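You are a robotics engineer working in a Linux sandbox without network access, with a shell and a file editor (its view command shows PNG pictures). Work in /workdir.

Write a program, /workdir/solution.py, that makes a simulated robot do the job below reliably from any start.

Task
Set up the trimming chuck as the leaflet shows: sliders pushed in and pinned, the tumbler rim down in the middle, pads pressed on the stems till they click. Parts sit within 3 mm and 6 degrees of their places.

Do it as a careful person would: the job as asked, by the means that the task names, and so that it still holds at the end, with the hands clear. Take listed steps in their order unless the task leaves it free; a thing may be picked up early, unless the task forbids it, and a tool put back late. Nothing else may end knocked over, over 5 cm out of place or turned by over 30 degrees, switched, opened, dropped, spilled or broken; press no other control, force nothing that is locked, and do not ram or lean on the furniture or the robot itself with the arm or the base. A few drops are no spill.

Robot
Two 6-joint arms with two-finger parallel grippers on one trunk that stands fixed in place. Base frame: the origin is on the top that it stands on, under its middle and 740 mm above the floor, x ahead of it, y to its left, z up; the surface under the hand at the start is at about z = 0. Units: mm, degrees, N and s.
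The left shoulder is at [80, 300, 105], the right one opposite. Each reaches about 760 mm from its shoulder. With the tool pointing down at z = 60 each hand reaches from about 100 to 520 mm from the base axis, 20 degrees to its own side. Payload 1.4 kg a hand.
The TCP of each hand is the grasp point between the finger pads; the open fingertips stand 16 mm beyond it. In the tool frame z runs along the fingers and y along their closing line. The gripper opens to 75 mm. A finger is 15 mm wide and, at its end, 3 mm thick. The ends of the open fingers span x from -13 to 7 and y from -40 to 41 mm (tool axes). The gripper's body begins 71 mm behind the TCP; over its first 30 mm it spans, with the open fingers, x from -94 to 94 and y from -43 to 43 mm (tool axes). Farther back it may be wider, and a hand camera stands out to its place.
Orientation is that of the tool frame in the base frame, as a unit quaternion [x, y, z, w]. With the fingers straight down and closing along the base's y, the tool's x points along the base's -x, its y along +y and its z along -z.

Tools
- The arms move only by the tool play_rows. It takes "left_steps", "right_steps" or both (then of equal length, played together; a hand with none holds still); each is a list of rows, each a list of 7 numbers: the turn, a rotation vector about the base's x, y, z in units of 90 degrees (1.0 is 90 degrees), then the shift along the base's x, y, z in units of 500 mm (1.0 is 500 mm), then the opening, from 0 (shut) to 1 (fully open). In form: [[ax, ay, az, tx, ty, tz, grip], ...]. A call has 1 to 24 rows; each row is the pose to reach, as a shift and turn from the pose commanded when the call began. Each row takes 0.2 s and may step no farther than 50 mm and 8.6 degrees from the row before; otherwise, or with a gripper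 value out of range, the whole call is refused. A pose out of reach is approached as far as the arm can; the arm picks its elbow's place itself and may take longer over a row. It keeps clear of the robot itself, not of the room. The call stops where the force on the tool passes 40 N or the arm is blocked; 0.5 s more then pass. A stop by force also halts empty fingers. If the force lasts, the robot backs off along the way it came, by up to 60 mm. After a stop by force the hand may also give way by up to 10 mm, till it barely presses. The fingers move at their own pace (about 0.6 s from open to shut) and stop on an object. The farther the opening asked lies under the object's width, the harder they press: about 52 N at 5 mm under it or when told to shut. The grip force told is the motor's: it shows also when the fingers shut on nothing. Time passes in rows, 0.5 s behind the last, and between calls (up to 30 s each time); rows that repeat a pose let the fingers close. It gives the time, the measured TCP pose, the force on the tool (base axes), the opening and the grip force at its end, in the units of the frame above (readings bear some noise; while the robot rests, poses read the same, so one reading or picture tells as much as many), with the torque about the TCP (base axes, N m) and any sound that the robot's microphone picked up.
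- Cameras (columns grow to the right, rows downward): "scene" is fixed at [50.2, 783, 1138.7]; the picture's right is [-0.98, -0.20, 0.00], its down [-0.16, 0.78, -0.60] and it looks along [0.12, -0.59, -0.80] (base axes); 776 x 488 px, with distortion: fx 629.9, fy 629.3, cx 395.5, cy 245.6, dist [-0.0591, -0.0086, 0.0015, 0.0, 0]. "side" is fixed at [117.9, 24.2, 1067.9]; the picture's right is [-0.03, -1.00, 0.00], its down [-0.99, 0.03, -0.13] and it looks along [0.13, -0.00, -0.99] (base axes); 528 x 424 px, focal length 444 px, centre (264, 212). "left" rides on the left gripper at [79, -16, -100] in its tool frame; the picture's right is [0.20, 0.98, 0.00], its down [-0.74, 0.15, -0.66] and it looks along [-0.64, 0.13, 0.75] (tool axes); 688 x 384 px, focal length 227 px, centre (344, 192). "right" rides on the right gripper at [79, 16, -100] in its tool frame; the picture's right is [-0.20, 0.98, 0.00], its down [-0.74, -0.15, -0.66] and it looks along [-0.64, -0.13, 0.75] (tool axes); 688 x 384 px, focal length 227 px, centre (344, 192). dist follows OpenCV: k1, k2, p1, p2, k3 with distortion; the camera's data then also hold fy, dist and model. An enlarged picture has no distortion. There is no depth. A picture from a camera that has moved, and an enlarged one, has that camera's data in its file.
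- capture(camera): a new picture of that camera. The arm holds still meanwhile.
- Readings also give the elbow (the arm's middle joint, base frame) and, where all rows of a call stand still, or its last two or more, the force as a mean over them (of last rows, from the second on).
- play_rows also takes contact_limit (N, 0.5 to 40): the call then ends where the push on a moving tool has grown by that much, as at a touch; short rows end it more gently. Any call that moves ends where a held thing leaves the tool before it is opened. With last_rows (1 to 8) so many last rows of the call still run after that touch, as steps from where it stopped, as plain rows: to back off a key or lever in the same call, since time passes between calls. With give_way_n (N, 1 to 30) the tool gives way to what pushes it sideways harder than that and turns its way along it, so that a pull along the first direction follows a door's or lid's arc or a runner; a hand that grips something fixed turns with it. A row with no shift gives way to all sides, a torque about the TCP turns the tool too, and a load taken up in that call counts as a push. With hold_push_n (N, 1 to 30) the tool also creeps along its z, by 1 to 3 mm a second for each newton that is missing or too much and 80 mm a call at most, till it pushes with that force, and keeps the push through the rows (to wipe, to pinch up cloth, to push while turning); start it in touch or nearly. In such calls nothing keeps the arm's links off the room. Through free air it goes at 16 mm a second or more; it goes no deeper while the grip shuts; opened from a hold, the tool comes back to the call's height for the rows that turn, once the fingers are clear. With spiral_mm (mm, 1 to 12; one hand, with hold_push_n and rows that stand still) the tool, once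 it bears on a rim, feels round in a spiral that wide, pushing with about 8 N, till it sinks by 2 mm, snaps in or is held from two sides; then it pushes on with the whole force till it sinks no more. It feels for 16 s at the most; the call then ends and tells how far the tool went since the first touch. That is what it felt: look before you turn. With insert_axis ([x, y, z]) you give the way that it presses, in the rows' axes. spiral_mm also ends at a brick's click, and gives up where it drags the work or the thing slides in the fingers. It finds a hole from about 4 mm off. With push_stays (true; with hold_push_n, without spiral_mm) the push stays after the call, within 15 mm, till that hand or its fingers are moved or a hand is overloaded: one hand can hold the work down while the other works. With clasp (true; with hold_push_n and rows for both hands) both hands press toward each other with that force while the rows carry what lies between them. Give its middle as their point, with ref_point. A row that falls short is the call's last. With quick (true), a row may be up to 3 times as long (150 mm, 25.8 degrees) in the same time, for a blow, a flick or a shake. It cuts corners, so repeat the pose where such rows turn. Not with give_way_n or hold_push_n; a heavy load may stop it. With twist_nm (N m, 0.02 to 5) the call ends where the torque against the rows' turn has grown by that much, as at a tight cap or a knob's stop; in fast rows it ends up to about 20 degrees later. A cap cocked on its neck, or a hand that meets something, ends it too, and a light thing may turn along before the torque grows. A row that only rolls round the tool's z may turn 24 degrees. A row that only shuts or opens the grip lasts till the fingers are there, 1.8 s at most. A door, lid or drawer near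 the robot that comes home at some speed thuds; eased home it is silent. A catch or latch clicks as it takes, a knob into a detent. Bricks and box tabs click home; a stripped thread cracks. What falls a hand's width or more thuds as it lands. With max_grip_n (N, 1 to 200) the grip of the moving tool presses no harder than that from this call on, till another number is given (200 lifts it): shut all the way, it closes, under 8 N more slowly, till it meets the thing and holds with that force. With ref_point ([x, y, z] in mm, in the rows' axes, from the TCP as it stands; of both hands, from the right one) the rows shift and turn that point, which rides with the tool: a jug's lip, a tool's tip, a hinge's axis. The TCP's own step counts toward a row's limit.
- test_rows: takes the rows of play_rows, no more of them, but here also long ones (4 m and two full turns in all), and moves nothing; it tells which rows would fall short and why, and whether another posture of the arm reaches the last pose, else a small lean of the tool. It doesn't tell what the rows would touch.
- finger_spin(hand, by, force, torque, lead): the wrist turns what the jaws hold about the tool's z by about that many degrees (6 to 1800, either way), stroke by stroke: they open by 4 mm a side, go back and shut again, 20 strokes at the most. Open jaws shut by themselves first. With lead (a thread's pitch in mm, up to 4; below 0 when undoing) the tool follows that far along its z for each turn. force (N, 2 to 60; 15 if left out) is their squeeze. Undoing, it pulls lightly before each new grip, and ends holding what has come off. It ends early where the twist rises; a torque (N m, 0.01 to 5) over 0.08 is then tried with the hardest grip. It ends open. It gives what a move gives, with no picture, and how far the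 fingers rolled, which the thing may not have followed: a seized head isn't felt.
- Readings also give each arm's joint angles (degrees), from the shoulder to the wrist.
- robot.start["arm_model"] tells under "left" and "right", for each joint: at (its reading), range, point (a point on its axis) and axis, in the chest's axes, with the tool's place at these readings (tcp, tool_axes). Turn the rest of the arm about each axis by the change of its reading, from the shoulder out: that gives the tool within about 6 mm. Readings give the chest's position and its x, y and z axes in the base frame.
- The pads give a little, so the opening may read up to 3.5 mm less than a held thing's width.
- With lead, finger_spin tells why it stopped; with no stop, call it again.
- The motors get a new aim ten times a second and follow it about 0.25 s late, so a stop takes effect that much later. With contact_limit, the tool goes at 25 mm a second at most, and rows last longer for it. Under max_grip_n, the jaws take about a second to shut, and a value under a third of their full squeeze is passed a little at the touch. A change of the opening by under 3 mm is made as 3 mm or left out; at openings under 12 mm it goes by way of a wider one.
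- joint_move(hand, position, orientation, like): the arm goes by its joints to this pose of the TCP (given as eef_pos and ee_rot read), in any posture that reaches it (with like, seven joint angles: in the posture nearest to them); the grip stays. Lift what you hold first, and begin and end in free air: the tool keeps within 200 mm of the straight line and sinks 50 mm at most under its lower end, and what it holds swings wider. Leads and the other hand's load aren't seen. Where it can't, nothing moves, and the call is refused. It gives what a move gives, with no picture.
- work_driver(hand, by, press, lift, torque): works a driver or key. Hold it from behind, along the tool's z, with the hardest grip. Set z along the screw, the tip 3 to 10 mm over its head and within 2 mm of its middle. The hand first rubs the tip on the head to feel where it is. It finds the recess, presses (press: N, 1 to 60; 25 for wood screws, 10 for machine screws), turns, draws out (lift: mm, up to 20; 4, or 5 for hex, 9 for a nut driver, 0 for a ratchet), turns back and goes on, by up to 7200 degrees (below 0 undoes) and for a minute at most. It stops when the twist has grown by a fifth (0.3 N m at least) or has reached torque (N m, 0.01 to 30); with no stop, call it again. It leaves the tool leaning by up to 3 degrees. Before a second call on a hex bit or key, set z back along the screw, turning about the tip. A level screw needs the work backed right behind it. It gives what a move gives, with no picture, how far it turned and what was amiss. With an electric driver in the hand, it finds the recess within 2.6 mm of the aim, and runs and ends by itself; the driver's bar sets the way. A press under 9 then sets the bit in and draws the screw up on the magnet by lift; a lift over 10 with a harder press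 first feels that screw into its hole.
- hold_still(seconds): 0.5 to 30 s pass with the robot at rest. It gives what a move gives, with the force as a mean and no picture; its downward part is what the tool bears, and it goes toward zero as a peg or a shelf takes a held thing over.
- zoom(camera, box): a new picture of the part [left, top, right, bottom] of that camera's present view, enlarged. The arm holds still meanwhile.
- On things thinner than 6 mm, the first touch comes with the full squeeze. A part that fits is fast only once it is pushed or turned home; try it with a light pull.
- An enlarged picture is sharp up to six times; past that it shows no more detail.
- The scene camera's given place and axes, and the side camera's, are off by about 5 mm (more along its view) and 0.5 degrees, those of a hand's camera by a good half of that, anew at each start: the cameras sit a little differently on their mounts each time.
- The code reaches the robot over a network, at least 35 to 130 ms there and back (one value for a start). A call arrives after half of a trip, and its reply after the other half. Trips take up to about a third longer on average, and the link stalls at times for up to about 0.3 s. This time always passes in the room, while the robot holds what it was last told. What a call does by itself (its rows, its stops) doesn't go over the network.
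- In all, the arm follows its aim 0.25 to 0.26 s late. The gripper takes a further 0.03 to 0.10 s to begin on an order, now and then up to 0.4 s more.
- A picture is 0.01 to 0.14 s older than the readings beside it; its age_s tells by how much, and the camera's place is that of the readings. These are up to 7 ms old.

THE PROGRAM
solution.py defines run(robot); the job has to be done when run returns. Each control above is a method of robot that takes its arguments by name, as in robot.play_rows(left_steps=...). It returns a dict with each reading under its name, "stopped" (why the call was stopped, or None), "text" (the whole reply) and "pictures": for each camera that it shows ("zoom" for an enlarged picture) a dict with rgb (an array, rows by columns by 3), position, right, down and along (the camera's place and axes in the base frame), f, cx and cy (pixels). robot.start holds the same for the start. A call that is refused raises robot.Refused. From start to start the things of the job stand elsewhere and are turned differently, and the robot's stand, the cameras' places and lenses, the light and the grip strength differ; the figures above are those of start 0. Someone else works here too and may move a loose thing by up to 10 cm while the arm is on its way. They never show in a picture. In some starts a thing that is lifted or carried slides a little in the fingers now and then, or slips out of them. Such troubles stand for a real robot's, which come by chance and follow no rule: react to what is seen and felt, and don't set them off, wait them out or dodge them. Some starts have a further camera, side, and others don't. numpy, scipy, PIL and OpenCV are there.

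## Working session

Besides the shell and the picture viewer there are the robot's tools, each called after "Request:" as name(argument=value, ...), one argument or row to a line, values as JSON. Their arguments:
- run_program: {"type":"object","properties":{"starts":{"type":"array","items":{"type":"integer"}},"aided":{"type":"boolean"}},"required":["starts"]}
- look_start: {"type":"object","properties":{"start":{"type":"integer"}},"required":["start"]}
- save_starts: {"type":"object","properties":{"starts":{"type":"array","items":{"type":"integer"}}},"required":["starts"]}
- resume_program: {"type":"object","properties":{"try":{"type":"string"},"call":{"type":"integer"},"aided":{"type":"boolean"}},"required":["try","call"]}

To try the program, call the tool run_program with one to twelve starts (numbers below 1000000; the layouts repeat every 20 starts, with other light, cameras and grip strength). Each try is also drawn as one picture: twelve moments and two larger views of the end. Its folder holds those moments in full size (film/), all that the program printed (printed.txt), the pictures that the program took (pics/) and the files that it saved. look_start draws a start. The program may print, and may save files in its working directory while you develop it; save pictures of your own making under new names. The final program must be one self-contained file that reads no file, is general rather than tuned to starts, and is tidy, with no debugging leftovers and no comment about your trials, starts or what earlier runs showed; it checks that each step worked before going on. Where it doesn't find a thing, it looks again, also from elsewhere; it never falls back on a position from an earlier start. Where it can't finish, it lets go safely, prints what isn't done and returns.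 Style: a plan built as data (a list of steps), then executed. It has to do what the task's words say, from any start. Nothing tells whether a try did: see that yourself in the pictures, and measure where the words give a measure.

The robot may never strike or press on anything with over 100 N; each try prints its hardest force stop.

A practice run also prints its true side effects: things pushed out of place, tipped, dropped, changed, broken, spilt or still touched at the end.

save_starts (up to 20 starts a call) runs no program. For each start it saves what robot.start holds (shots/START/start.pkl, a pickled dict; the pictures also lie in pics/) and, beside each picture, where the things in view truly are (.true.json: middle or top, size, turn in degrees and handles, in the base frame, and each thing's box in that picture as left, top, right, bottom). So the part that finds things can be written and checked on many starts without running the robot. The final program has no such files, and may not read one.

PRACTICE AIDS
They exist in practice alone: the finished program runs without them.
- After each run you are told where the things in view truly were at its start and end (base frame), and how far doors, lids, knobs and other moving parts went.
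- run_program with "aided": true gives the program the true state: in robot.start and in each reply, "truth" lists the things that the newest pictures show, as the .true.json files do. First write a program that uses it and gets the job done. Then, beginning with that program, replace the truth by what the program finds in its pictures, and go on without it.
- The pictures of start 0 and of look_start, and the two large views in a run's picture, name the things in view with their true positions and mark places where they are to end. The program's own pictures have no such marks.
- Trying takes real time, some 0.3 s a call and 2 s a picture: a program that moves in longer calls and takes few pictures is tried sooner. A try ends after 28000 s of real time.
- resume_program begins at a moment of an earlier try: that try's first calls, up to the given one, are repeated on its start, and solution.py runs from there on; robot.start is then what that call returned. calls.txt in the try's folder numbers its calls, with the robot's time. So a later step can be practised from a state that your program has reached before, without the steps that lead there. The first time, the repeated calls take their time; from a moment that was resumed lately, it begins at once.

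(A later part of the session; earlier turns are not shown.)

```bash
cd /workdir && cat src/j_work.py src/k_main.py
```

```text
# ---------------------------------------------------------------- taking parts and setting them down

PINCH = np.array([0, 0, 9.0])
MISSES = np.array([(0, 0, 0), (0, 0, 0), (1.2, 0, 0), (-0.6, 1, 0), (-0.6, -1, 0)])


def pinched(kind, hold, seen):
    """A part's pose in the tool frame once the fingers have centred and squared it."""
    meant = inverse(hold.tool)
    change = motion(kind, meant, seen)
    step = np.r_[turn_vector(change) * Y, (carry(change, PINCH) - PINCH) * [1, 0, 1]]
    return moved(meant, step, PINCH)


class Fitter(Cell):
    """The cell's handiwork."""

    def __init__(self, robot):
        super().__init__(robot)
        self.oriented = self.reviewed = self.upset = False

    def free_seats(self, kind):
        return [seat_goal(kind, seat) for seat in range(len(kind.seats)) if not self.seated(kind, seat)]

    def next_grasp(self, kind):
        """The best next move for a kind: a part to its seat or a stage nearer to it, or something else out of the way.

        What lies on the plate goes first, before more is built up round it."""
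        self.search(KINDS)
        for part in self.loose(kind):
            if part.merit < 0.7 and (kind.tint or not is_upright(part.at)) or kind is PAD and part.facing < 0.3 and part.at[2, 2] < 0.5:
                self.revisit(part)
        if not self.loose(kind) and self.free_seats(kind):
            self.unseen = SEARCH_GRID
            self.search([kind])
        parts, goals = self.loose(kind), self.free_seats(kind)
        if not parts:
            raise Setback(f"a {kind.name} is nowhere to be seen")
        parts = [part for part in parts if ground_under(part.middle()) == PLATE_TOP] or parts
        for part in parts:
            seat = seat_entered(kind, part.at)
            if seat is not None:
                parts, goals = [part], [seat_goal(kind, seat)]
                break
        planners = [Planner(self, part) for part in parts]
        grasps = itertools.chain([assign(planners, goals)], (planner.by_stopovers(goals) for planner in planners),
                                 (self.aside(planner.part) for planner in planners if planner.is_cornered()),
                                 map(self.aside, self.in_the_way(parts, goals)))
        grasp = next(filter(None, grasps), None)
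        if grasp is None:
            for part in parts:
                self.forget(part)
            for arm in self.arms:
                arm.caution = max(arm.caution - 6, -12)
            raise Setback(f"no hand can bring a {kind.name} to its place")
        return grasp

    def aside(self, part):
        """A grasp that takes a part to a free place, or None."""
        for roughly in (False, True):
            planner = Planner(self, part, roughly)
            goals = planner.level_places() if roughly else planner.stopovers(BOARD_SPOTS)
            grasp = planner.straight_to([goal for goal in goals if offset(part.kind, goal.at, part.at)[0] > 40])
            if grasp:
                return grasp
        return None

    def in_the_way(self, parts, goals):
        """The loose parts that lie near these parts or goals, the nearest first."""
        def distance(other):
            places = [goal.landing[:3, 3] for goal in goals] + [part.middle() for part in parts if part is not other]
            return np.linalg.norm((places - other.middle())[:, :2], axis=1).min()

        return [other for other in sorted((part for kind in KINDS for part in self.loose(kind)), key=distance)
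                if distance(other) < 100 and all(differ(other.kind, other.at, hole, 4, 8) for hole in other.kind.racked)]

    def take(self, grasp):
        """Closes a hand on a part. Gives False, with nothing touched, where a close look calls for a new plan."""
        arm, part, kind, hold, tool = grasp.arm, grasp.part, grasp.part.kind, grasp.hold, grasp.tool
        arm.grip = min(FULL_OPENING, hold.width + APPROACH_GAP)
        self.travel(arm, arm.calibration.joints(drawn_back(tool, STANDOFF)))
        for lowered in (False, True):
            planned = part.at
            there = self.study(arm, part) and part.seat is None and not differ(kind, planned, part.at, 8, 10)
            tool = motion(kind, planned, part.at) @ tool
            way = [drawn_back(tool, 0.5), drawn_back(tool, 15)]
            if not there or tightness(arm, way, hold.width, APPROACH_GAP - 2, self.obstacles(part), 0.8) == math.inf:
                if lowered:
                    arm.back_off(-STANDOFF * arm.tool()[:3, 2])
                arm.mishaps += [grasp.tool] * (part not in self.parts)
                return False
            if not lowered:
                arm.glide(drawn_back(tool, 24), rest=0)
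                arm.sag = 0.5 * (arm.meant - arm.q)
                arm.glide(tool, 4)
        if np.linalg.norm(carry(arm.tool(), PINCH) - carry(tool, PINCH)) > 1.8:
            arm.settle(tool, carry(tool, PINCH), 1.2)
        in_hand = pinched(kind, hold, inverse(arm.tool()) @ part.at)
        self.reviewed = False
        arm.set_grip(0, max_grip_n=kind.squeeze)
        print('   closed',arm.opening,arm.reply[arm.side+'_grip_force'],(in_hand@hold.tool)[:3,3])  #DBG
        if not (-13 if hold.askew else -5) < arm.opening - hold.width < 3:
            part.views = []
            arm.set_grip(hold.width + APPROACH_GAP)
            raise Setback(f"the fingers didn't close on the {kind.name}")
        arm.load, part.holder, part.in_hand, part.clicked = part, arm, in_hand, False
        part.width, part.askew = hold.width, hold.askew
        return True

    def regard(self, arm, *points):
        """Looks at the held part, and at some points beside it, to learn just how it sits in the fingers."""
        part, kind = arm.load, arm.load.kind
        if not arm.still_holds():
            raise Setback(f"the {kind.name} has slipped out")
        wide, close = self.look(arm, np.vstack([part.corners(), *points]))
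        tool, views = arm.tool(), [self.screened(close, part)]
        pivot, expected = carry(tool, PINCH), part.place()
        fit = refit(kind, expected, views, belief((0.3, 2, 0.3), (1, 0.25, 0.7), tool[:3, :3]), 2, pivot)
        if fit.support < 0.78:
            prior = belief((0.5, 8, 0.5), (3, 0.4, 3), tool[:3, :3])
            slid = [moved(expected, np.r_[tool[:3, 1] * math.radians(degrees), tool[:3, :3] @ (x, 0, z)], pivot)
                    for degrees in (0, -15, 15) for x, z in ((0, 0), (-5, 0), (5, 0), (0, 6), (0, 12))]
            other = max((refit(kind, at, views, prior, 3, pivot) for at in slid), key=lambda fit: fit.support * fit.count ** 0.3)
            fit = other if other.support > fit.support + 0.12 else fit
        ch=inverse(tool)@motion(kind,expected,fit.at)@tool; print('   regard %.2f'%fit.support,fit.count,carry(ch,PINCH)-PINCH,np.degrees(turn_vector(ch)),'trim',LOG[-1]['views'][0].camera[:3,3]-LOG[-1]['guess'][:3,3])  #DBG
        LOG[-1]['fitted']=[(kind.name,fit.at)]  #DBG
        if fit.support > 0.45 and not part.askew:
            part.in_hand = inverse(tool) @ fit.at
        self.notice(wide)

    def tool_for(self, arm, at):
        """The tool's pose at which its load has this pose."""
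        return motion(arm.load.kind, arm.load.place(), at) @ arm.tool()

    def bring(self, arm, goals):
        """Carries the load to a little above one of the goals, and gives that goal; None where it gets to none."""
        part = arm.load
        for _ in range(4):
            planner, hold = Planner(self, part), Hold(inverse(part.in_hand), part.width, 0, part.askew)
            tools, aims, choice = planner.ways_to_put(arm, hold, planner.free(goals))
            if choice.best[0] == math.inf:
                print('   cannot bring',len(goals),len(planner.free(goals)),choice.bound)  #DBG
                return None
            tool, goal = tools[choice.best[1]], aims[choice.best[1]]
            self.travel(arm, arm.calibration.joints(shifted(tool, goal.way()[1])))
            self.regard(arm)
            distance, degrees = apart(tool, self.tool_for(arm, goal.at))
            if distance < 3 and degrees < 4 and planner.free([goal]):
                return goal
        return None

    def set_down(self, arm, goal):
        """Lowers the load from above a goal till it rests there."""
        arm.glide(self.tool_for(arm, shifted(goal.at, 10 * Z)), 5, 0)
        arm.sag = 0.5 * (arm.meant - arm.q)
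        arm.glide(self.tool_for(arm, goal.at), 2)
        arm.press(self.tool_for(arm, goal.at), arm.load.in_hand[:3, 3], -1.5 * Z)
        arm.relax()

    def insert(self, arm, goal):
        """Lowers the load from above a goal into its mouth, and on to the landing."""
        part, kind = arm.load, arm.load.kind
        for miss in MISSES:
            landing = shifted(goal.landing, miss)
            above, mouth = shifted(landing, (goal.depth + 7) * Z), shifted(landing, (goal.depth + 2.5) * Z)
            if part.place()[2, 3] > above[2, 3] + 20:
                arm.glide(self.tool_for(arm, shifted(above, 8 * Z)), 7, 0)
            arm.approach(self.tool_for(arm, above), above[:3, 3], 0.8)
            self.regard(arm, mouth[:3, 3] - 6 * Z)
            arm.settle(self.tool_for(arm, mouth), mouth[:3, 3], 0.7)
            tool = self.tool_for(arm, landing)
            arm.glide(tool, max(1.8, goal.depth / 10))
            print('     slid',arm.tool()[:3,3]-tool[:3,3])  #DBG
            if arm.press(tool, part.in_hand[:3, 3], -min(kind.pushes[0], 5) * Z) < goal.depth - 2.5:
                return
            arm.relax()
            arm.back_off(8 * Z, 3, 0)
        self.give_up(kind, goal)

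    def drive(self, arm, goal):
        """Pushes the load, which is on its way into a seat, home.

        One that stays well short is taken out again, unless it snaps on: that would pull out what it sits on."""
        part, kind = arm.load, arm.load.kind
        way_out = kind.way_out(goal.seat)
        along, bearing = -unit(way_out), -2.5 * Z * bool(kind.slide)
        for push in kind.pushes:
            tool = shifted(arm.tool(), along * (along @ (goal.at - part.place())[:3, 3]))
            if kind.slide:
                arm.relax()
                arm.follow(arm.line(tool, 3), lead=arm.lead_for(bearing, part.middle()))
            arm.press(tool, PINCH, push * along, bearing)
            if part.clicked or not kind.clicks:
                self.pressed.add((kind, goal.seat))
            elif push < kind.pushes[-1]:
                continue
            arm.relax()
            self.regard(arm)
            print('   held at',(inverse(goal.at)@part.place())[:3,3])  #DBG
            short = along @ (goal.at - part.place())[:3, 3]
            if short < (1.4 if push < kind.pushes[-1] else 3.5) or kind.clicks and (part.clicked or short < kind.depth - 3):
                return
        arm.back_off(way_out * (1 + 2 / np.linalg.norm(way_out)) - (part.place() - goal.at)[:3, 3], 3)
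        self.give_up(kind, goal)

    def give_up(self, kind, goal):
        """Ends a try to put a part in. Where a pin won't go, its slider is to be pushed in anew."""
        if kind is PIN and goal.seat is not None and self.seated(SLIDER, goal.seat):
            self.pressed.discard((SLIDER, goal.seat))
            self.seated(SLIDER, goal.seat).seat = None
        raise Setback(f"the {kind.name} didn't go in")

    def let_go(self, arm, goal):
        """Opens the hand, draws it back, and looks where the part has come to rest."""
        part = arm.load
        part.at = part.place() if goal.depth else goal.settled
        arm.load, part.holder, part.views = None, None, []
        arm.set_grip(part.width + RELEASE_GAP)
        arm.back_off(-35 * arm.tool()[:3, 2])
        if self.hidden(part, arm.camera()) > self.hidden(part, shifted(part.at, 200 * Z)) + 0.3:
            self.revisit(part)
        else:
            self.study(arm, part)

    def put(self, arm, *choices):
        """Puts the load at a goal out of the first choice that it can get to, else down anywhere."""
        part = arm.load
        seat = seat_entered(part.kind, part.place())
        if seat is not None:
            goal = seat_goal(part.kind, seat)
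        else:
            if self.obstacles().hand_room(arm, arm.q, part.width, part.skin_in_hand()) < 8:
                arm.back_off(LIFT * Z, 6, 0)
            planner = Planner(self, part)
            choices += (planner.stopovers(PLATE_SPOTS + BOARD_SPOTS), planner.level_places())[part.askew:]
            goal = next(filter(None, (self.bring(arm, goals) for goals in choices)), None)
            if goal is None:
                raise Setback(f"there is no place for the {part.kind.name}")
            print(' put',part.kind.name,goal.seat,goal.at[:3,3],'tilt %.0f'%angle(goal.at[:3,2],Z))  #DBG
            (self.insert if goal.depth else self.set_down)(arm, goal)
        if goal.seat is not None:
            self.drive(arm, goal)
        self.let_go(arm, goal)

    def recover(self):
        """After a setback: finds out whether a hand has lost its part, gets empty hands clear, and looks again."""
        for arm in self.arms:
            if arm.is_parked() or not self.oriented:
                continue
            arm.mishaps.append(arm.tool())
            if arm.load:
                arm.set_grip(0)
                if arm.still_holds():
                    continue
                print(f"The {arm.load.kind.name} has slipped out of the {arm.side} hand.")
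                self.forget(arm.load)
                arm.load = None
            arm.set_grip(max(arm.grip, arm.opening + RELEASE_GAP))
            if self.obstacles().hand_room(arm, arm.q, arm.opening) < 12:
                arm.back_off(-35 * arm.tool()[:3, 2])
            self.notice(self.look(arm)[0])

    # ------------------------------------------------------------ the steps of the job

    def take_stock(self):
        """Finds the chuck and all parts."""
        if not self.oriented:
            self.get_bearings()
            self.oriented = True
        self.search(KINDS)
        self.wary = False

    def mount(self, kind):
        """Brings one more part of a kind to its seat, or the work a move nearer to that."""
        for arm in self.arms:
            if arm.load:
                again = arm.load.kind is kind and sum(apart(arm.tool(), old)[0] < 70 for old in arm.mishaps) < 3
                return self.put(arm, self.free_seats(kind) if again else [])
        grasp = self.next_grasp(kind)
        print(' take',grasp.part.kind.name,grasp.part.middle(),grasp.arm.side,'to',grasp.goal.seat,'cost %.1f lean %.0f'%(grasp.cost,angle(grasp.hold.tool[:3,2],-Z)))  #DBG
        if self.take(grasp):
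            self.put(grasp.arm, [grasp.goal], self.free_seats(kind) if grasp.part.kind is kind else [])

    def review(self):
        """Looks the whole chuck over from two sides, and once more at any part that doesn't show as it should."""
        views = []
        for _ in range(2):
            arm, q = self.vantage(np.array([0, 0, 70.0]), 95, avoid=[view.hand[1] for view in views])
            if arm is None:
                raise Setback("there is no view of the chuck")
            self.travel(arm, q)
            views.append(self.look(arm, np.vstack([part.corners() for part in self.parts if part.seat is not None]))[1])
        for part in [part for part in self.parts if part.seat is not None]:
            kind, home = part.kind, part.kind.seats[part.seat]
            fit = refit(kind, part.at, [self.screened(view, part) for view in views], belief(1, 1), 2)
            print('   review',kind.name,part.seat,'%.2f'%fit.support,fit.count,(inverse(home)@fit.at)[:3,3],'%.1f'%offset(kind,home,fit.at)[1])  #DBG
            bears_pad = kind is STEM and self.seated(PAD, part.seat)
            if not bears_pad and (fit.support < 0.6 or differ(kind, fit.at, home, 2.2, 4.5)):
                self.revisit(part)
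        self.reviewed = True

    def revisit(self, part):
        """Studies a part from where it shows best."""
        arm, q = self.vantage(part.middle(), 80, watch=part)
        if arm is None:
            raise Setback(f"there is no view of a {part.kind.name}")
        self.travel(arm, q)
        self.study(arm, part)

    def empty_hands(self):
        """Puts what a hand still holds in a free place."""
        for arm in self.arms:
            if arm.load:
                self.put(arm)

    def release(self):
        """Lowers what a hand still holds till it is about to touch something, and lets it go there."""
        for arm in self.arms:
            if arm.load:
                part, obstacles = arm.load, self.obstacles()
                down = arm.line(shifted(arm.tool(), -200 * Z), 3, whole=False)
                arm.follow(list(itertools.takewhile(lambda q: obstacles.hand_room(arm, q, part.width, part.skin_in_hand()) > 0, down)))
                self.let_go(arm, Goal(part.place(), LIFT))

    def withdraw(self):
        """Takes the hands clear of the work."""
        for arm in self.arms:
            arm.grip = FULL_OPENING if arm.is_parked() else arm.grip
            self.park(arm)


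# ---------------------------------------------------------------- the plan

class Step:
    """A piece of the job: what it is called, how to work at it, and how to tell that it is done."""

    def __init__(self, name, work, is_done, goes=12):
        self.name, self.work, self.is_done, self.goes = name, work, is_done, goes


LEAFLET_ORDER = [(SLIDER, "push slider {} in"), (PIN, "pin slider {}"), (STEM, "set stem {} in its slider"),
                 (TUMBLER, "set the tumbler rim down in the middle"), (PAD, "press pad {} on till it clicks")]


def mounted(kind, count, cell):
    return len(kind.seats) - len(cell.free_seats(kind)) >= count


def make_plan():
    return [
        Step("find the chuck and the parts", Fitter.take_stock, lambda cell: not cell.wary, goes=3),
        *(Step(words.format(count), functools.partial(Fitter.mount, kind=kind), functools.partial(mounted, kind, count))
          for kind, words in LEAFLET_ORDER for count in range(1, len(kind.seats) + 1)),
        Step("check the chuck", Fitter.review, lambda cell: cell.reviewed, goes=4),
    ]


def hands_empty(cell):
    return not any(arm.load for arm in cell.arms)


def make_ending():
    """Steps that are all tried, however far the job has got."""
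    return [
        Step("put down what is held", Fitter.empty_hands, hands_empty, goes=2),
        Step("let go", Fitter.release, hands_empty, goes=2),
        Step("take the hands clear", Fitter.withdraw, lambda cell: all(arm.is_parked() for arm in cell.arms), goes=4),
    ]


def execute(cell, plan):
    """Works at the first step that isn't done, till all are done or one has used up its goes."""
    while True:
        step = next((step for step in plan if not step.is_done(cell)), None)
        if step is None or step.goes == 0:
            return
        step.goes -= 1
        try:
            if cell.upset:
                cell.recover()
                cell.upset = False
            step.work(cell)
        except Exception as trouble:
            if not isinstance(trouble,Setback): import traceback; print(' ',traceback.format_exc()[-700:])  #DBG
            print(f"Trouble with '{step.name}': {trouble}")
            cell.upset = True
        if not cell.upset and not cell.wary: checkpoint(cell,str(cell.robot.n))  #DBG


def run(robot):
    cell, plan, ending = Fitter(robot), make_plan(), make_ending()
    cell = restore(robot) or cell  #DBG
    execute(cell, plan)
    for step in ending:
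        execute(cell, [step])
    undone = [step.name for step in plan + ending if not step.is_done(cell)]
    print("Not done: " + "; ".join(undone) if undone else "The chuck is set up.")
```

```bash
cd /workdir && cat src/h_cell.py
```

```text
# ---------------------------------------------------------------- the robot at its table

UNSEEN = Shape([box((-300, 170), (-480, 480), (0, 98))])
SEARCH_GRID = np.array(list(itertools.product(np.arange(-275, 180, 35.0), np.arange(-455, 440, 35.0), (24,))))
FIRST_VIEWS = [(320, 90, 45), (300, 200, 30), (270, 40, 55), (350, 150, 60), (230, 150, 30), (300, 0, 70)]


class Cell:
    """The arms, and what is known of the things on the table."""

    def __init__(self, robot):
        self.robot = robot
        self.arms = [Arm(robot, "left"), Arm(robot, "right")]
        self.parts = [Part(STEM, at, 0.5, []) for at in STEM.racked]
        self.leaflet = pose(None, (145, 0, 0))
        self.unseen, self.last_loss = SEARCH_GRID, None
        self.wary = True
        self.pressed = set()

    def of_kind(self, kind):
        return [part for part in self.parts if part.kind is kind]

    def loose(self, kind):
        return [part for part in self.of_kind(kind) if part.seat is None and not part.holder]

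    def seated(self, kind, seat):
        return next((part for part in self.of_kind(kind) if part.seat == seat), None)

    def obstacles(self, *without, blanket=False):
        feet = [arm.calibration.foot() * [1, 1, 0] for arm in self.arms if arm.calibration.sightings]
        placed = [(TABLE, HERE, 0), (FIXTURE, HERE, 0), (RING, HERE, 0), (LEAFLET, self.leaflet, 4)]
        base = next(arm.calibration.base for arm in self.arms if arm.calibration.sightings)
        placed += [(ARM_BASE, pose(base[:3, :3], foot), 0) for foot in feet]
        placed.append((CAMERA_POLE, pose(base[:3, :3], np.mean(feet, 0) - 60 * base[:3, 0]) if len(feet) == 2 else base, 0))
        placed += [(part.kind.shape, part.at, part.doubt()) for part in self.parts if not part.holder and part not in without]
        return Obstacles(placed + [(UNSEEN, HERE, 0)] * (self.wary or blanket))

    def travel(self, arm, goal, rest=1):
        """Takes an arm through free air to these readings; the other arm makes way first."""
        for other in self.arms:
            if other is not arm:
                self.park(other)
        self.swing(arm, goal, rest)

    def park(self, arm):
        if not arm.is_parked():
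            self.swing(arm, PARKED[arm.side], 0)

    def swing(self, arm, goal, rest):
        path = route(arm, goal, self.obstacles(), self.obstacles(blanket=True))
        if path is None:
            arm.mishaps.append(arm.tool(goal))
            raise Setback(f"no free way for the {arm.side} arm")
        arm.trim, arm.sag = HERE, np.zeros(6)
        arm.follow(path, rest)

    def screened(self, view, *without):
        """A view that knows what may stand in front of these parts."""
        parts = [(part.kind.shape, part.place(), 0.3) for part in self.parts if part not in without]
        return view.behind(view.hand, (LEAFLET, self.leaflet, 0), *parts)

    def placed(self, view, arm):
        view.camera, view.cast = arm.camera(), arm.cast
        view.hand = (hand_shape(round(arm.width())), arm.tool(), 1.0)
        return self.screened(view)

    def picture(self, arm, box=None):
        if box is None:
            return self.placed(View(self.robot.capture(camera=arm.side)["pictures"][arm.side]), arm)
        return self.placed(View(self.robot.zoom(camera=arm.side, box=box)["pictures"]["zoom"]), arm)

    def close_up(self, arm, wide, points):
        """An enlarged picture of the part of a wide one that holds these points."""
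        pixels = wide.project(points)
        size = np.array([wide.width, wide.height])
        half = size * np.clip((np.ptp(pixels, axis=0) / size).max() * 0.6, 1 / 12, 0.5)
        middle = np.clip((pixels.min(0) + pixels.max(0)) / 2, half, size - half)
        return self.picture(arm, np.r_[middle - half, middle + half].round().astype(int).tolist())

    def look(self, arm, closely=None):
        """A wide picture, and an enlarged one of some points if asked; the fixture in them tells where the hand is."""
        views = [self.picture(arm)]
        if closely is not None:
            views.append(self.close_up(arm, views[0], closely))
        guess = views[0].camera
        prior = np.linalg.inv(4 * arm.calibration.doubt(arm.q))
        for reaches in ([5, 3, 2], [12, 9, 6, 4, 3, 2]):
            fit = fit_edges(FIXTURE, HERE, views[:1], prior, reaches, guess[:3, 3])
            if fit.support > 0.68:
                break
        else:
            start = climb(functools.partial(shade_match, views[0], PLATE_SHADES), HERE, guess[:3, 3], 1.5, 5)
            other = fit_edges(FIXTURE, start, views[:1], prior / 4, [6, 4, 3, 2], guess[:3, 3], HERE)
            fit = other if other.count > max(400, 1.2 * fit.count) else fit
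        if fit.count > 80 and fit.support > 0.55:
            if closely is not None:
                fit = fit_edges(FIXTURE, fit.at, views, prior, [4, 2.5], guess[:3, 3], HERE)
            camera = inverse(fit.at) @ guess
            arm.calibration.learn(arm.q, camera, fit.information)
            arm.trim = camera @ inverse(arm.calibration.camera(arm.q)[0])
            views = [self.placed(view, arm) for view in views]
        LOG.append(dict(what='look',side=arm.side,q=arm.q,views=views,fit=fit,guess=guess,reply=arm.reply,tool=arm.tool(),width=arm.width(),n=self.robot.n,parts=[(p.kind.name,p.place(),p.merit,p.seat,bool(p.holder)) for p in self.parts]))  #DBG
        return views

    def hidden(self, part, camera):
        """The share of a part that other parts hide from a camera."""
        points = carry(part.at, part.kind.skin[::3])
        return np.any([other.kind.shape.hides(carry(inverse(other.at), points), carry(inverse(other.at), camera[:3, 3]), -0.5)
                       for other in self.parts if other is not part and not other.holder], 0).mean()

    def vantage(self, point, distance, arms=None, avoid=(), watch=None):
        """An arm, and readings at which its camera sees the point from about this far below the tool.

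        It keeps to other headings than the tool poses to avoid, and sees as much as it can of a part to watch."""
        options = []
        for arm, heading, lean in itertools.product(arms or self.arms, range(0, 360, 15), (-15, -5, 5, 15, 25, 35)):
            tool = hand_pose(point, heading, lean)
            for farther in (0, 25, 50):
                q = arm.joints(shifted(tool, -(distance + farther) * tool[:3, 2]))
                if q is not None and not any(apart(arm.tool(q), other)[1] < 40 for other in avoid):
                    cost = abs(q - arm.q).sum() + abs(q[5]) / 2 + abs(lean) / 12 + farther / 20 + 2 / slack(arm.side, q)
                    options.append((cost + 1.5 * arm.is_parked(), arm, q))
        obstacles, best = self.obstacles(), (math.inf, None, None)
        for cost, arm, q in sorted(options, key=lambda option: option[0])[:250]:
            if cost < best[0] and watch:
                camera = arm.tool(q) @ arm.calibration.mount
                face_on = abs(unit(camera[:3, 3] - point) @ watch.at[:3, 2])
                askew = {PAD: 0.5 - face_on, STEM: face_on - 0.4 - watch.at[2, 2]}.get(watch.kind, 0)
                cost += 20 * (self.hidden(watch, camera) + max(0, askew))
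            if cost < best[0] and obstacles.hand_room(arm, q, arm.grip) >= 8:
                best = (cost, arm, q)
        return best[1:]

    def meet_fixture(self, arm):
        """Finds the fixture with an arm's camera, and learns how the arm and the camera truly stand."""
        s = 1 if arm.side == "left" else -1
        for x, y, heading in FIRST_VIEWS:
            arm.follow([joints_for(arm.side, hand_pose((x, s * y, 155), -s * heading, 8))])
            view = self.picture(arm)
            fit = find_fixture(view.behind(view.hand))
            if fit.support > 0.62 and fit.count > 600:
                break
        else:
            raise Setback("the chuck plate was not found")
        camera = inverse(fit.at) @ arm.camera()
        yaw = about(Z, -math.degrees(math.atan2(fit.at[1, 0], fit.at[0, 0])))
        arm.calibration.restart(pose(yaw, -yaw @ fit.at[:3, 3] * [1, 1, 0]))
        arm.calibration.learn(arm.q, camera, fit.information)
        wides, fingers = [], []
        for point in (None, (-40, 70 * s, 28), (30, 10 * s, 28), (-70, -10 * s, 28)):
            if point is not None:
                q = self.vantage(point, 115, [arm], [view.camera @ inverse(arm.calibration.mount) for view in wides])[1]
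                if q is None:
                    continue
                self.swing(arm, q, 1)
            wide, close = self.look(arm, carry(arm.tool(), box((7,), (-52, 52), (-25, 25))))
            wides.append(wide)
            fingers.append(close.behind())
            fingers[-1].camera = camera_mount(arm.side)
            fit = find_fingers(fingers)
            arm.calibration.mount = inverse(fit.at) @ camera_mount(arm.side)
            arm.calibration.solve()
        print('fingers %.2f'%fit.support,(inverse(fit.at)@camera_mount(arm.side))[:3,3]-camera_mount(arm.side)[:3,3])  #DBG
        if fit.support < 0.5:
            raise Setback(f"the {arm.side} camera doesn't show its fingers")
        arm.cast = plate_colour(wides)
        for view in wides:
            view.cast = arm.cast
        return wides

    def get_bearings(self):
        """Calibrates both arms on the fixture, and finds the leaflet."""
        for arm in self.arms:
            arm.rebase(4)
            arm.follow([PARKED[arm.side]], 0)
        wides = []
        for arm in self.arms:
            wides += self.meet_fixture(arm)
            if arm is self.arms[0]:
                self.park(arm)
        self.leaflet = find_leaflet([view.behind(view.hand) for view in wides]).at
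        for view in wides[1:4] + wides[5:]:
            self.notice(view)
            self.unseen = self.unseen[~self.covered(view, 330)]

    # ------------------------------------------------------------ keeping track of the parts

    def notice(self, view, *studied):
        """Brings the loose parts up to date with a wide picture."""
        for kind in KINDS:
            if kind.tint is None:
                continue
            verdicts = {part: self.verdict(part, view) for part in self.loose(kind) if part not in studied}
            doubted = [part for part, verdict in verdicts.items() if verdict != "fine"]
            for pixel in patches(kind, self.screened(view, *doubted)):
                known = next((part for part in doubted if covers(kind, part.at, view, pixel)), None)
                self.identify(kind, view, pixel, known, 3)
                doubted = [part for part in doubted if part is not known]
            for part in doubted:
                if verdicts[part] == "gone":
                    print('   gone',kind.name,part.middle())  #DBG
                    self.forget(part)
            surplus = len(self.of_kind(kind)) - len(kind.seats)
            if surplus > 0:
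                weakest = sorted(self.loose(kind), key=lambda part: part.merit + (part in studied))[:surplus]
                self.parts = [part for part in self.parts if part not in weakest or part.merit > 0.65]

    def verdict(self, part, view):
        """What a view says of a loose part: that it is fine, gone, or worth a new fit."""
        distance = distance_to(view, part.middle())
        if distance > 380 or not view.inside(view.project(part.middle()), 8):
            return "fine"
        agreement, share = colour_agreement(part.kind, part.at, self.screened(view, part))
        if share < 0.6:
            return "fine"
        news = all(angle(part.middle() - view.camera[:3, 3], part.middle() - old.camera[:3, 3]) > 20
                   or distance < 0.8 * distance_to(old, part.middle()) for old in part.views)
        unsure = part.merit < 0.75 or not is_upright(part.at)
        return "gone" if agreement < 0.2 else "unsure" if agreement < 0.5 or (unsure and news) else "fine"

    def identify(self, kind, view, pixel, known, tries):
        """Fits a part to a patch of its colour, along with its earlier views where it hasn't moved since."""
        views = [view]
        guesses = guesses_for(kind, self.screened(view, known), pixel, tries)
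        at, score = best_fit(kind, guesses + [known.at] if known else guesses, [self.screened(view, known)])
        if known and known.views:
            both = views + sorted(known.views, key=lambda old: distance_to(old, known.middle()) / old.f ** 0.5)[:2]
            joint_at, joint_score = best_fit(kind, [at, known.at, *guesses], [self.screened(v, known) for v in both])
            if joint_score > score - 0.17:
                at, score, views = joint_at, joint_score, both
        print('   id',kind.name,'known' if known else 'new',carry(at,kind.shape.middle).round(),'tilt %.0f merit %.2f views %d'%(angle(at[:3,2],Z),score,len(views)))  #DBG
        if known:
            if score > min(0.45, known.merit):
                self.refitted(known, at, score, views)
        elif score > 0.45 and all(offset(kind, at, part.place())[0] > kind.painted.radius for part in self.of_kind(kind)):
            self.parts.append(Part(kind, at, score, views))

    def refitted(self, part, at, score, views):
        """Takes a new fit of a part. A pad looks alike both ways up but for its hole, so all that was seen of that counts."""
        if part.kind is PAD:
            facing = part.facing * (at[:3, 2] @ part.at[:3, 2]) / 2 + hole_side(at, self.screened(views[0], part))
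            part.facing, at = abs(facing), at if facing >= 0 else at @ pose(about(X, 180), 20 * Z)
        if part.kind is STEM and at[2, 2] < 0.5:
            at = shifted(at, np.clip(-height_over_ground(STEM, at), 0, 2.5) * Z)
        part.at, part.merit, part.views = at, score, views

    def forget(self, part):
        """Gives a part up as lost; the search for it will begin where it last was."""
        self.unseen, self.last_loss = SEARCH_GRID, part.middle()
        self.parts.remove(part)

    def spot_stems(self, arm, wide):
        """Looks closely at whatever may be a stem in a wide picture, and once more from another side."""
        known = list(self.parts)
        for pixel in patches(STEM, self.screened(wide))[:4]:
            place = wide.at_height(pixel, 24)
            close = self.close_up(arm, wide, place + box((-36, 36), (-36, 36), (0,)))
            LOG.append(dict(what='spot',views=[close],fit=Fit(HERE),reply=arm.reply,tool=arm.tool(),width=arm.width(),n=self.robot.n,place=place,parts=[(p.kind.name,p.place(),p.merit,p.seat,bool(p.holder)) for p in self.parts]))  #DBG
            self.identify(STEM, close, close.project(place), None, 6)
        for part in [part for part in self.of_kind(STEM) if part not in known]:
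            arm, q = self.vantage(part.middle(), 80, avoid=[wide.hand[1]], watch=part)
            part.merit = 0
            if arm and self.missing([STEM]):
                self.travel(arm, q)
                close = self.close_look(arm, part)[1]
                self.identify(STEM, close, close.project(part.middle()), part, 6)
            if part.merit < 0.53 or len(part.views) < 2:
                self.parts.remove(part)

    def missing(self, kinds):
        return [kind for kind in kinds if sum(part.merit >= 0.5 for part in self.of_kind(kind)) < len(kind.seats)]

    def search(self, kinds):
        """Looks round till all parts of these kinds are known: first at the board, or where one was lost."""
        while self.missing(kinds) and len(self.unseen):
            beyond = (np.maximum(abs(self.unseen[:, :2]) - BOARD_HALF, 0) if self.last_loss is None
                      else (self.unseen - self.last_loss)[:, :2])
            weights = np.exp(-np.linalg.norm(beyond, axis=1) / 70)
            spacing = np.linalg.norm(self.unseen[:, None] - self.unseen, axis=2)
            best = (np.exp(-(spacing / 90) ** 2) @ weights).argmax()
            point = self.unseen[best]
            self.unseen = self.unseen[spacing[best] > 30]
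            arm, q = self.vantage(point, 125)
            print('  search',point,arm and arm.side,len(self.unseen),[k.name for k in self.missing(kinds)])  #DBG
            if arm:
                self.travel(arm, q)
                wide = self.look(arm)[0]
                self.notice(wide)
                if self.missing([STEM]):
                    self.spot_stems(arm, wide)
                self.unseen = self.unseen[~self.covered(wide, 250 if self.missing([STEM]) else 330)]

    def covered(self, view, distance):
        """Which of the places yet to be searched a view shows from near enough."""
        return self.screened(view).shows(self.unseen, 14) & (np.linalg.norm(self.unseen - view.camera[:3, 3], axis=1) < distance)

    def close_look(self, arm, part):
        return self.look(arm, part.middle() + box(*[np.array([-1, 1]) * (0.6 * part.kind.shape.radius + 8)] * 3))

    def study(self, arm, part):
        """Looks closely at a part that lies before the hand; tells whether it is there, and forgets it if not.

        It counts as seated once it has been pressed home and is seen to be there."""
        kind = part.kind
        wide, close = self.close_look(arm, part)
        at, score = best_fit(kind, [part.at], [self.screened(close, part)])
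        if score > 0.74 and (is_upright(at) or kind is STEM and at[2, 2] > 0.99):
            self.refitted(part, at, score, [close])
        else:
            part.merit = min(part.merit, 0.4)
            for view in (close, wide):
                pixel = next((p for p in patches(kind, self.screened(view, part)) if covers(kind, part.at, view, p)),
                             None if kind.tint else view.project(part.middle()))
                if pixel is not None and part.merit < 0.7:
                    self.identify(kind, view, pixel, part, 7)
            if part.merit < min(0.7, score - 0.1):
                self.refitted(part, at, score, [close])
        seat = seat_entered(kind, part.at)
        home = (kind, seat) in self.pressed and not differ(kind, part.at, kind.seats[seat], 2.2, 4.5)
        part.seat = seat if home else None
        print('   study',kind.name,part.middle(),'tilt %.0f merit %.2f'%(angle(part.at[:3,2],Z),part.merit),'first %.2f'%score,'' if seat is None else 'seat %d %s %s %.1f'%(seat,home,(inverse(kind.seats[seat])@part.at)[:3,3],offset(kind,part.at,kind.seats[seat])[1]))  #DBG
        LOG[-1]['fitted']=[(kind.name,part.at)]  #DBG
        if part.merit <= 0.5:
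            self.forget(part)
        self.notice(wide, part)
        return part in self.parts
```

```bash
cd /workdir && cat src/f_arm.py
```

```text
# ---------------------------------------------------------------- moving an arm

PARKED = {"left": np.radians([30, -22, 20, -24, 0, 0]), "right": np.radians([-30, -22, 20, -24, 0, 0])}
OUT_OF_REACH = "out of reach"


class Setback(Exception):
    """A move that didn't go as meant; the step that made it may be tried again."""


def joint_friction(q):
    """How far each joint usually trails its command while it turns."""
    return np.radians([0.3, 0.05, 0.1, 0.45, 0.42, 0.42] + [0, 0.8, 0.6, 0.3, 0, 0] * abs(gravity_levers(q)))


class Arm:
    """One arm: q is what its joints read, meant is where they should be, and aim is their command.

    The joints are soft and stick, so each is commanded past its goal by what it is known to trail."""

    STIFFNESS = np.array([80, 80, 80, 10, 10, 10.0])
    ROCKING = 1.4 * np.array([1, 1, -1, 1, -1, -1])

    def __init__(self, robot, side):
        self.robot, self.side = robot, side
        self.calibration = Calibration(side)
        self.trim = HERE
        self.cast = np.zeros(2)
        self.grip = FULL_OPENING
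        self.load = None
        self.mishaps, self.caution = [], 0.0
        self.sag, self.sense = np.zeros(6), np.zeros(6)
        self.read(robot.start)
        self.aim = self.meant = self.q

    def read(self, reply):
        told = pose(Rotation.from_quat(reply[self.side + "_ee_rot"]).as_matrix(), reply[self.side + "_eef_pos"])
        q = joints_for(self.side, told)
        self.q = q if np.isfinite(q).all() else self.q
        self.opening = reply[self.side + "_opening"]
        if self.load and any(sound in str(reply.get("heard")) for sound in ("click", "snap")):
            self.load.clicked = True
        self.reply = reply

    def tool(self, q=None):
        return self.trim @ self.calibration.links(self.q if q is None else q)[2]

    def camera(self):
        return self.tool() @ self.calibration.mount

    def width(self):
        """The true gap between the fingers."""
        return self.load.width if self.load and not self.load.askew else self.opening

    def still_holds(self):
        return self.opening > self.load.width / 2

    def is_parked(self):
        return abs(self.q - PARKED[self.side]).max() < 0.1

    def joints(self, tool, margin=1.5):
        """The readings for a tool pose, or None where the arm can't take it."""
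        q = self.calibration.joints(inverse(self.trim) @ tool)
        return q if slack(self.side, q) > margin else None

    def line(self, goal, step, whole=True):
        """Readings along a straight move of the tool: the whole of it, or as much as the arm reaches."""
        start = self.tool(self.meant)
        distance, degrees = apart(start, goal)
        count = int(max(distance / step, degrees / 4)) + 1
        path = (self.joints(between(start, goal, (k + 1) / count), 0) for k in range(count))
        path = list(itertools.takewhile(lambda q: q is not None, path))
        if whole and len(path) < count:
            raise Setback(f"the {self.side} arm can't reach")
        return path

    def rebase(self, rise=0.0):
        """Commands the arm to where it stands, so that its command is known again."""
        aim = self.q - np.radians([0, rise, 0, 0, 0, 0])
        told = tool_at(self.side, aim)
        try:
            self.read(self.robot.joint_move(hand=self.side, position=told[:3, 3].tolist(),
                                            orientation=Rotation.from_matrix(told[:3, :3]).as_quat().tolist()))
        except self.robot.Refused:
            print(f"The {self.side} arm goes on from its last command.")
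        self.aim = self.meant = aim

    def rows_between(self, start, end):
        for count in itertools.count(int(abs(end - start).max() / 0.12) + 1):
            rows = np.linspace(start, end, count + 1)
            tools = [tool_at(self.side, row) for row in rows]
            if (np.array([apart(a, b) for a, b in zip(tools, tools[1:])]) < (40, 7)).all():
                return list(rows[1:])

    def send(self, rows, options):
        """Plays some rows of joint angles; gives why they were cut short, or None."""
        start = tool_at(self.side, self.aim)
        steps = [[*turn_vector(p @ inverse(start)) / (math.pi / 2), *(p[:3, 3] - start[:3, 3]) / 500,
                  self.grip / FULL_OPENING] for p in (tool_at(self.side, row) for row in rows)]
        self.read(self.robot.play_rows(**{self.side + "_steps": np.array(steps).tolist()}, **options))
        self.aim = rows[-1]
        self.caution += 4 * ("would meet" in self.reply["text"])
        return self.reply["stopped"] or (OUT_OF_REACH if OUT_OF_REACH in self.reply["text"] else None)

    def play(self, aims, may_fall_short=False, **options):
        """Commands the joints through these angles. Where they prove out of reach, it goes back the way it came."""
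        rows = [self.aim]
        for aim in np.clip(np.reshape(aims, (-1, 6)), *JOINT_RANGE[self.side].T):
            rows += self.rows_between(rows[-1], aim)
        for first in range(1, len(rows), 24):
            reason = self.send(rows[first:first + 24], options)
            if reason:
                self.rebase()
                if may_fall_short and ("blocked" in reason or reason == OUT_OF_REACH):
                    return
                if reason == OUT_OF_REACH:
                    self.mishaps.append(self.tool(rows[-1]))
                    reached = abs(rows[:first + 24] - self.q).sum(1).argmin()
                    self.play(rows[max(reached - 1, 0)::-1], True)
                    self.meant = self.aim
                raise Setback(f"the {self.side} arm was stopped: {reason}")

    def follow(self, path, rest=1, lead=0.0):
        """Moves along joint angles, and waits some rows at their end."""
        aims = []
        for q in path:
            moving = abs(q - self.meant) > math.radians(0.08)
            self.sense = np.where(moving, np.sign(q - self.meant), self.sense)
            self.meant = np.where(moving, q, self.meant)
            aims.append(q + self.sag + joint_friction(q) * self.sense + lead)
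        self.play(aims + aims[-1:] * rest)

    def glide(self, goal, step=10, rest=1):
        self.follow(self.line(goal, step), rest)

    def back_off(self, shift, step=7, rest=1):
        self.follow(self.line(shifted(self.tool(), shift), step, whole=False), rest)

    def approach(self, goal, point, trust):
        """Comes down on a goal with a slight turn about a point, and gives by how much it misses that point.

        All joints slide all the way, so they always end on the same side of their play and friction.
        The miss is made up for from now on, by the share that trust gives."""
        end = self.line(goal, math.inf)[-1]
        axes = self.calibration.links(end)[1]
        twists = [np.radians([pitch, 1.2, roll]) @ axes[3:] for pitch in (0, 1.2, -1.2) for roll in (1.2, -1.2)]
        starts = [q for q in (self.joints(moved(goal, np.r_[twist, 8 * Z], point), 0) for twist in twists) if q is not None]
        start = max(starts, key=lambda q: min(0.016, *abs(end - q) * [1.8, 1, 1, 1, 1, 1]), default=end)
        self.follow([start, start, *np.linspace(start, end, 8)[1:]])
        self.sag = self.sag + trust * np.clip(end - self.q, -0.012, 0.012)
        print('     approach',carry(self.tool() @ inverse(goal), point) - point,np.degrees(end-start))  #DBG
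        return carry(self.tool() @ inverse(goal), point) - point

    def settle(self, goal, point, tolerance):
        """Comes down on a goal again and again till a point that rides with the tool is near enough."""
        for attempt in range(5):
            miss = self.approach(goal, point, 0.45 if attempt < 2 else 0.3)
            if math.hypot(miss[0], miss[1]) < tolerance * (1 + attempt / 5) and abs(miss[2]) < tolerance + 1.5:
                return
        if np.linalg.norm(miss) > 4.5:
            raise Setback(f"the {self.side} arm doesn't get where it should")

    def lead_for(self, force, point):
        """How far to command each joint past its place so that the tool pushes at a point with a force."""
        points, axes, _ = self.calibration.links(self.q)
        return np.cross(axes, point - points) @ force / 1000 / self.STIFFNESS

    def short_of(self, goal, along):
        return (goal[:3, 3] - self.tool()[:3, 3]) @ unit(along)

    def press(self, goal, point, push, bearing=0.0):
        """Pushes at a point in the tool frame with a force, rocking a little, and keeps to the force's line through a goal."""
        self.meant = self.line(shifted(goal, -self.short_of(goal, push) * unit(push)), math.inf)[-1]
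        self.sense = np.zeros(6)
        steady = self.meant + self.sag + self.lead_for(push + bearing, carry(self.tool(), point))
        rise = np.linspace(self.aim, steady, int(abs(steady - self.aim).max() / 0.02) + 2)[1:]
        self.play([*rise, *(steady + sign * self.ROCKING * joint_friction(self.q) for sign in (1, -1, 1, -1, 0.5, 0))], True)
        print('     press %.1f N short %.1f'%(np.linalg.norm(push),self.short_of(goal,push)),self.tool()[:3,3]-goal[:3,3],self.reply[self.side+'_ft_force'],self.reply.get('heard'))  #DBG
        return self.short_of(goal, push)

    def relax(self):
        """Takes the push off the tool where it stands."""
        self.meant, self.sense = self.q, np.zeros(6)
        self.play(list(np.linspace(self.aim, self.q, int(abs(self.aim - self.q).max() / 0.03) + 2)[1:]))

    def set_grip(self, opening, **options):
        self.grip = float(np.clip(opening, 0, FULL_OPENING))
        self.play([self.aim] * 3, **options)
```

```bash
cd /workdir && grep -n -i "left the\|Trouble\|slipped\|closed" runs/037_start19/out.txt | head -40; grep -h -i "stopped:" runs/0[23]*/out.txt | sed 's/.*stopped: //' | cut -c1-140 | sort | uniq -c | sort -rn | head -20
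```

```text
20:   closed 21.2 59.4 [-0.06  0.   -0.89]
38:   closed 21.2 59.6 [-0.68  0.   -0.69]
66:   closed 22.9 59.3 [-1.3   0.   -0.07]
86:   closed 16.5 58.6 [-0.91  0.    0.87]
106:   closed 16.4 58.6 [ 0.19  0.   -0.62]
124:   closed 16.4 59.6 [0.22 0.   0.45]
150:   closed 10.7 59.2 [-0.21  0.    0.28]
158:Trouble with 'set stem 1 in its slider': the right arm was stopped: the thing left the tool
173:Trouble with 'set stem 1 in its slider': the right arm doesn't get where it should
175:Trouble with 'set stem 1 in its slider': the right arm was stopped: the thing left the tool
176:The stem has slipped out of the right hand.
500:   closed 10.7 59.0 [ 0.07  0.   -0.5 ]
821:   closed 10.7 59.1 [ 0.89  0.   -0.04]
1905:Trouble with 'set stem 1 in its slider': the right arm was stopped: out of reach
3143:Trouble with 'set stem 1 in its slider': a stem is nowhere to be seen
3498:Trouble with 'set stem 1 in its slider': a stem is nowhere to be seen
     36 the thing left the tool
     23 out of reach
      2 stopped in row 5 (right hand): the held thing left the tool; the commanded pose is now the measured one
      1 stopped in row 7 (right hand): the held thing left the tool; the commanded pose is now the measured one
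      1 stopped in row 22 (left hand): the arm was blocked; the commanded pose is now the measured one
      1 stopped in row 11 (left hand): the force on the tool passed its limit at 47 N (the readings are from after the stop); the commanded pose is 
      1 stopped in row 1 (right hand): the held thing left the tool; the commanded pose is now the measured one
```

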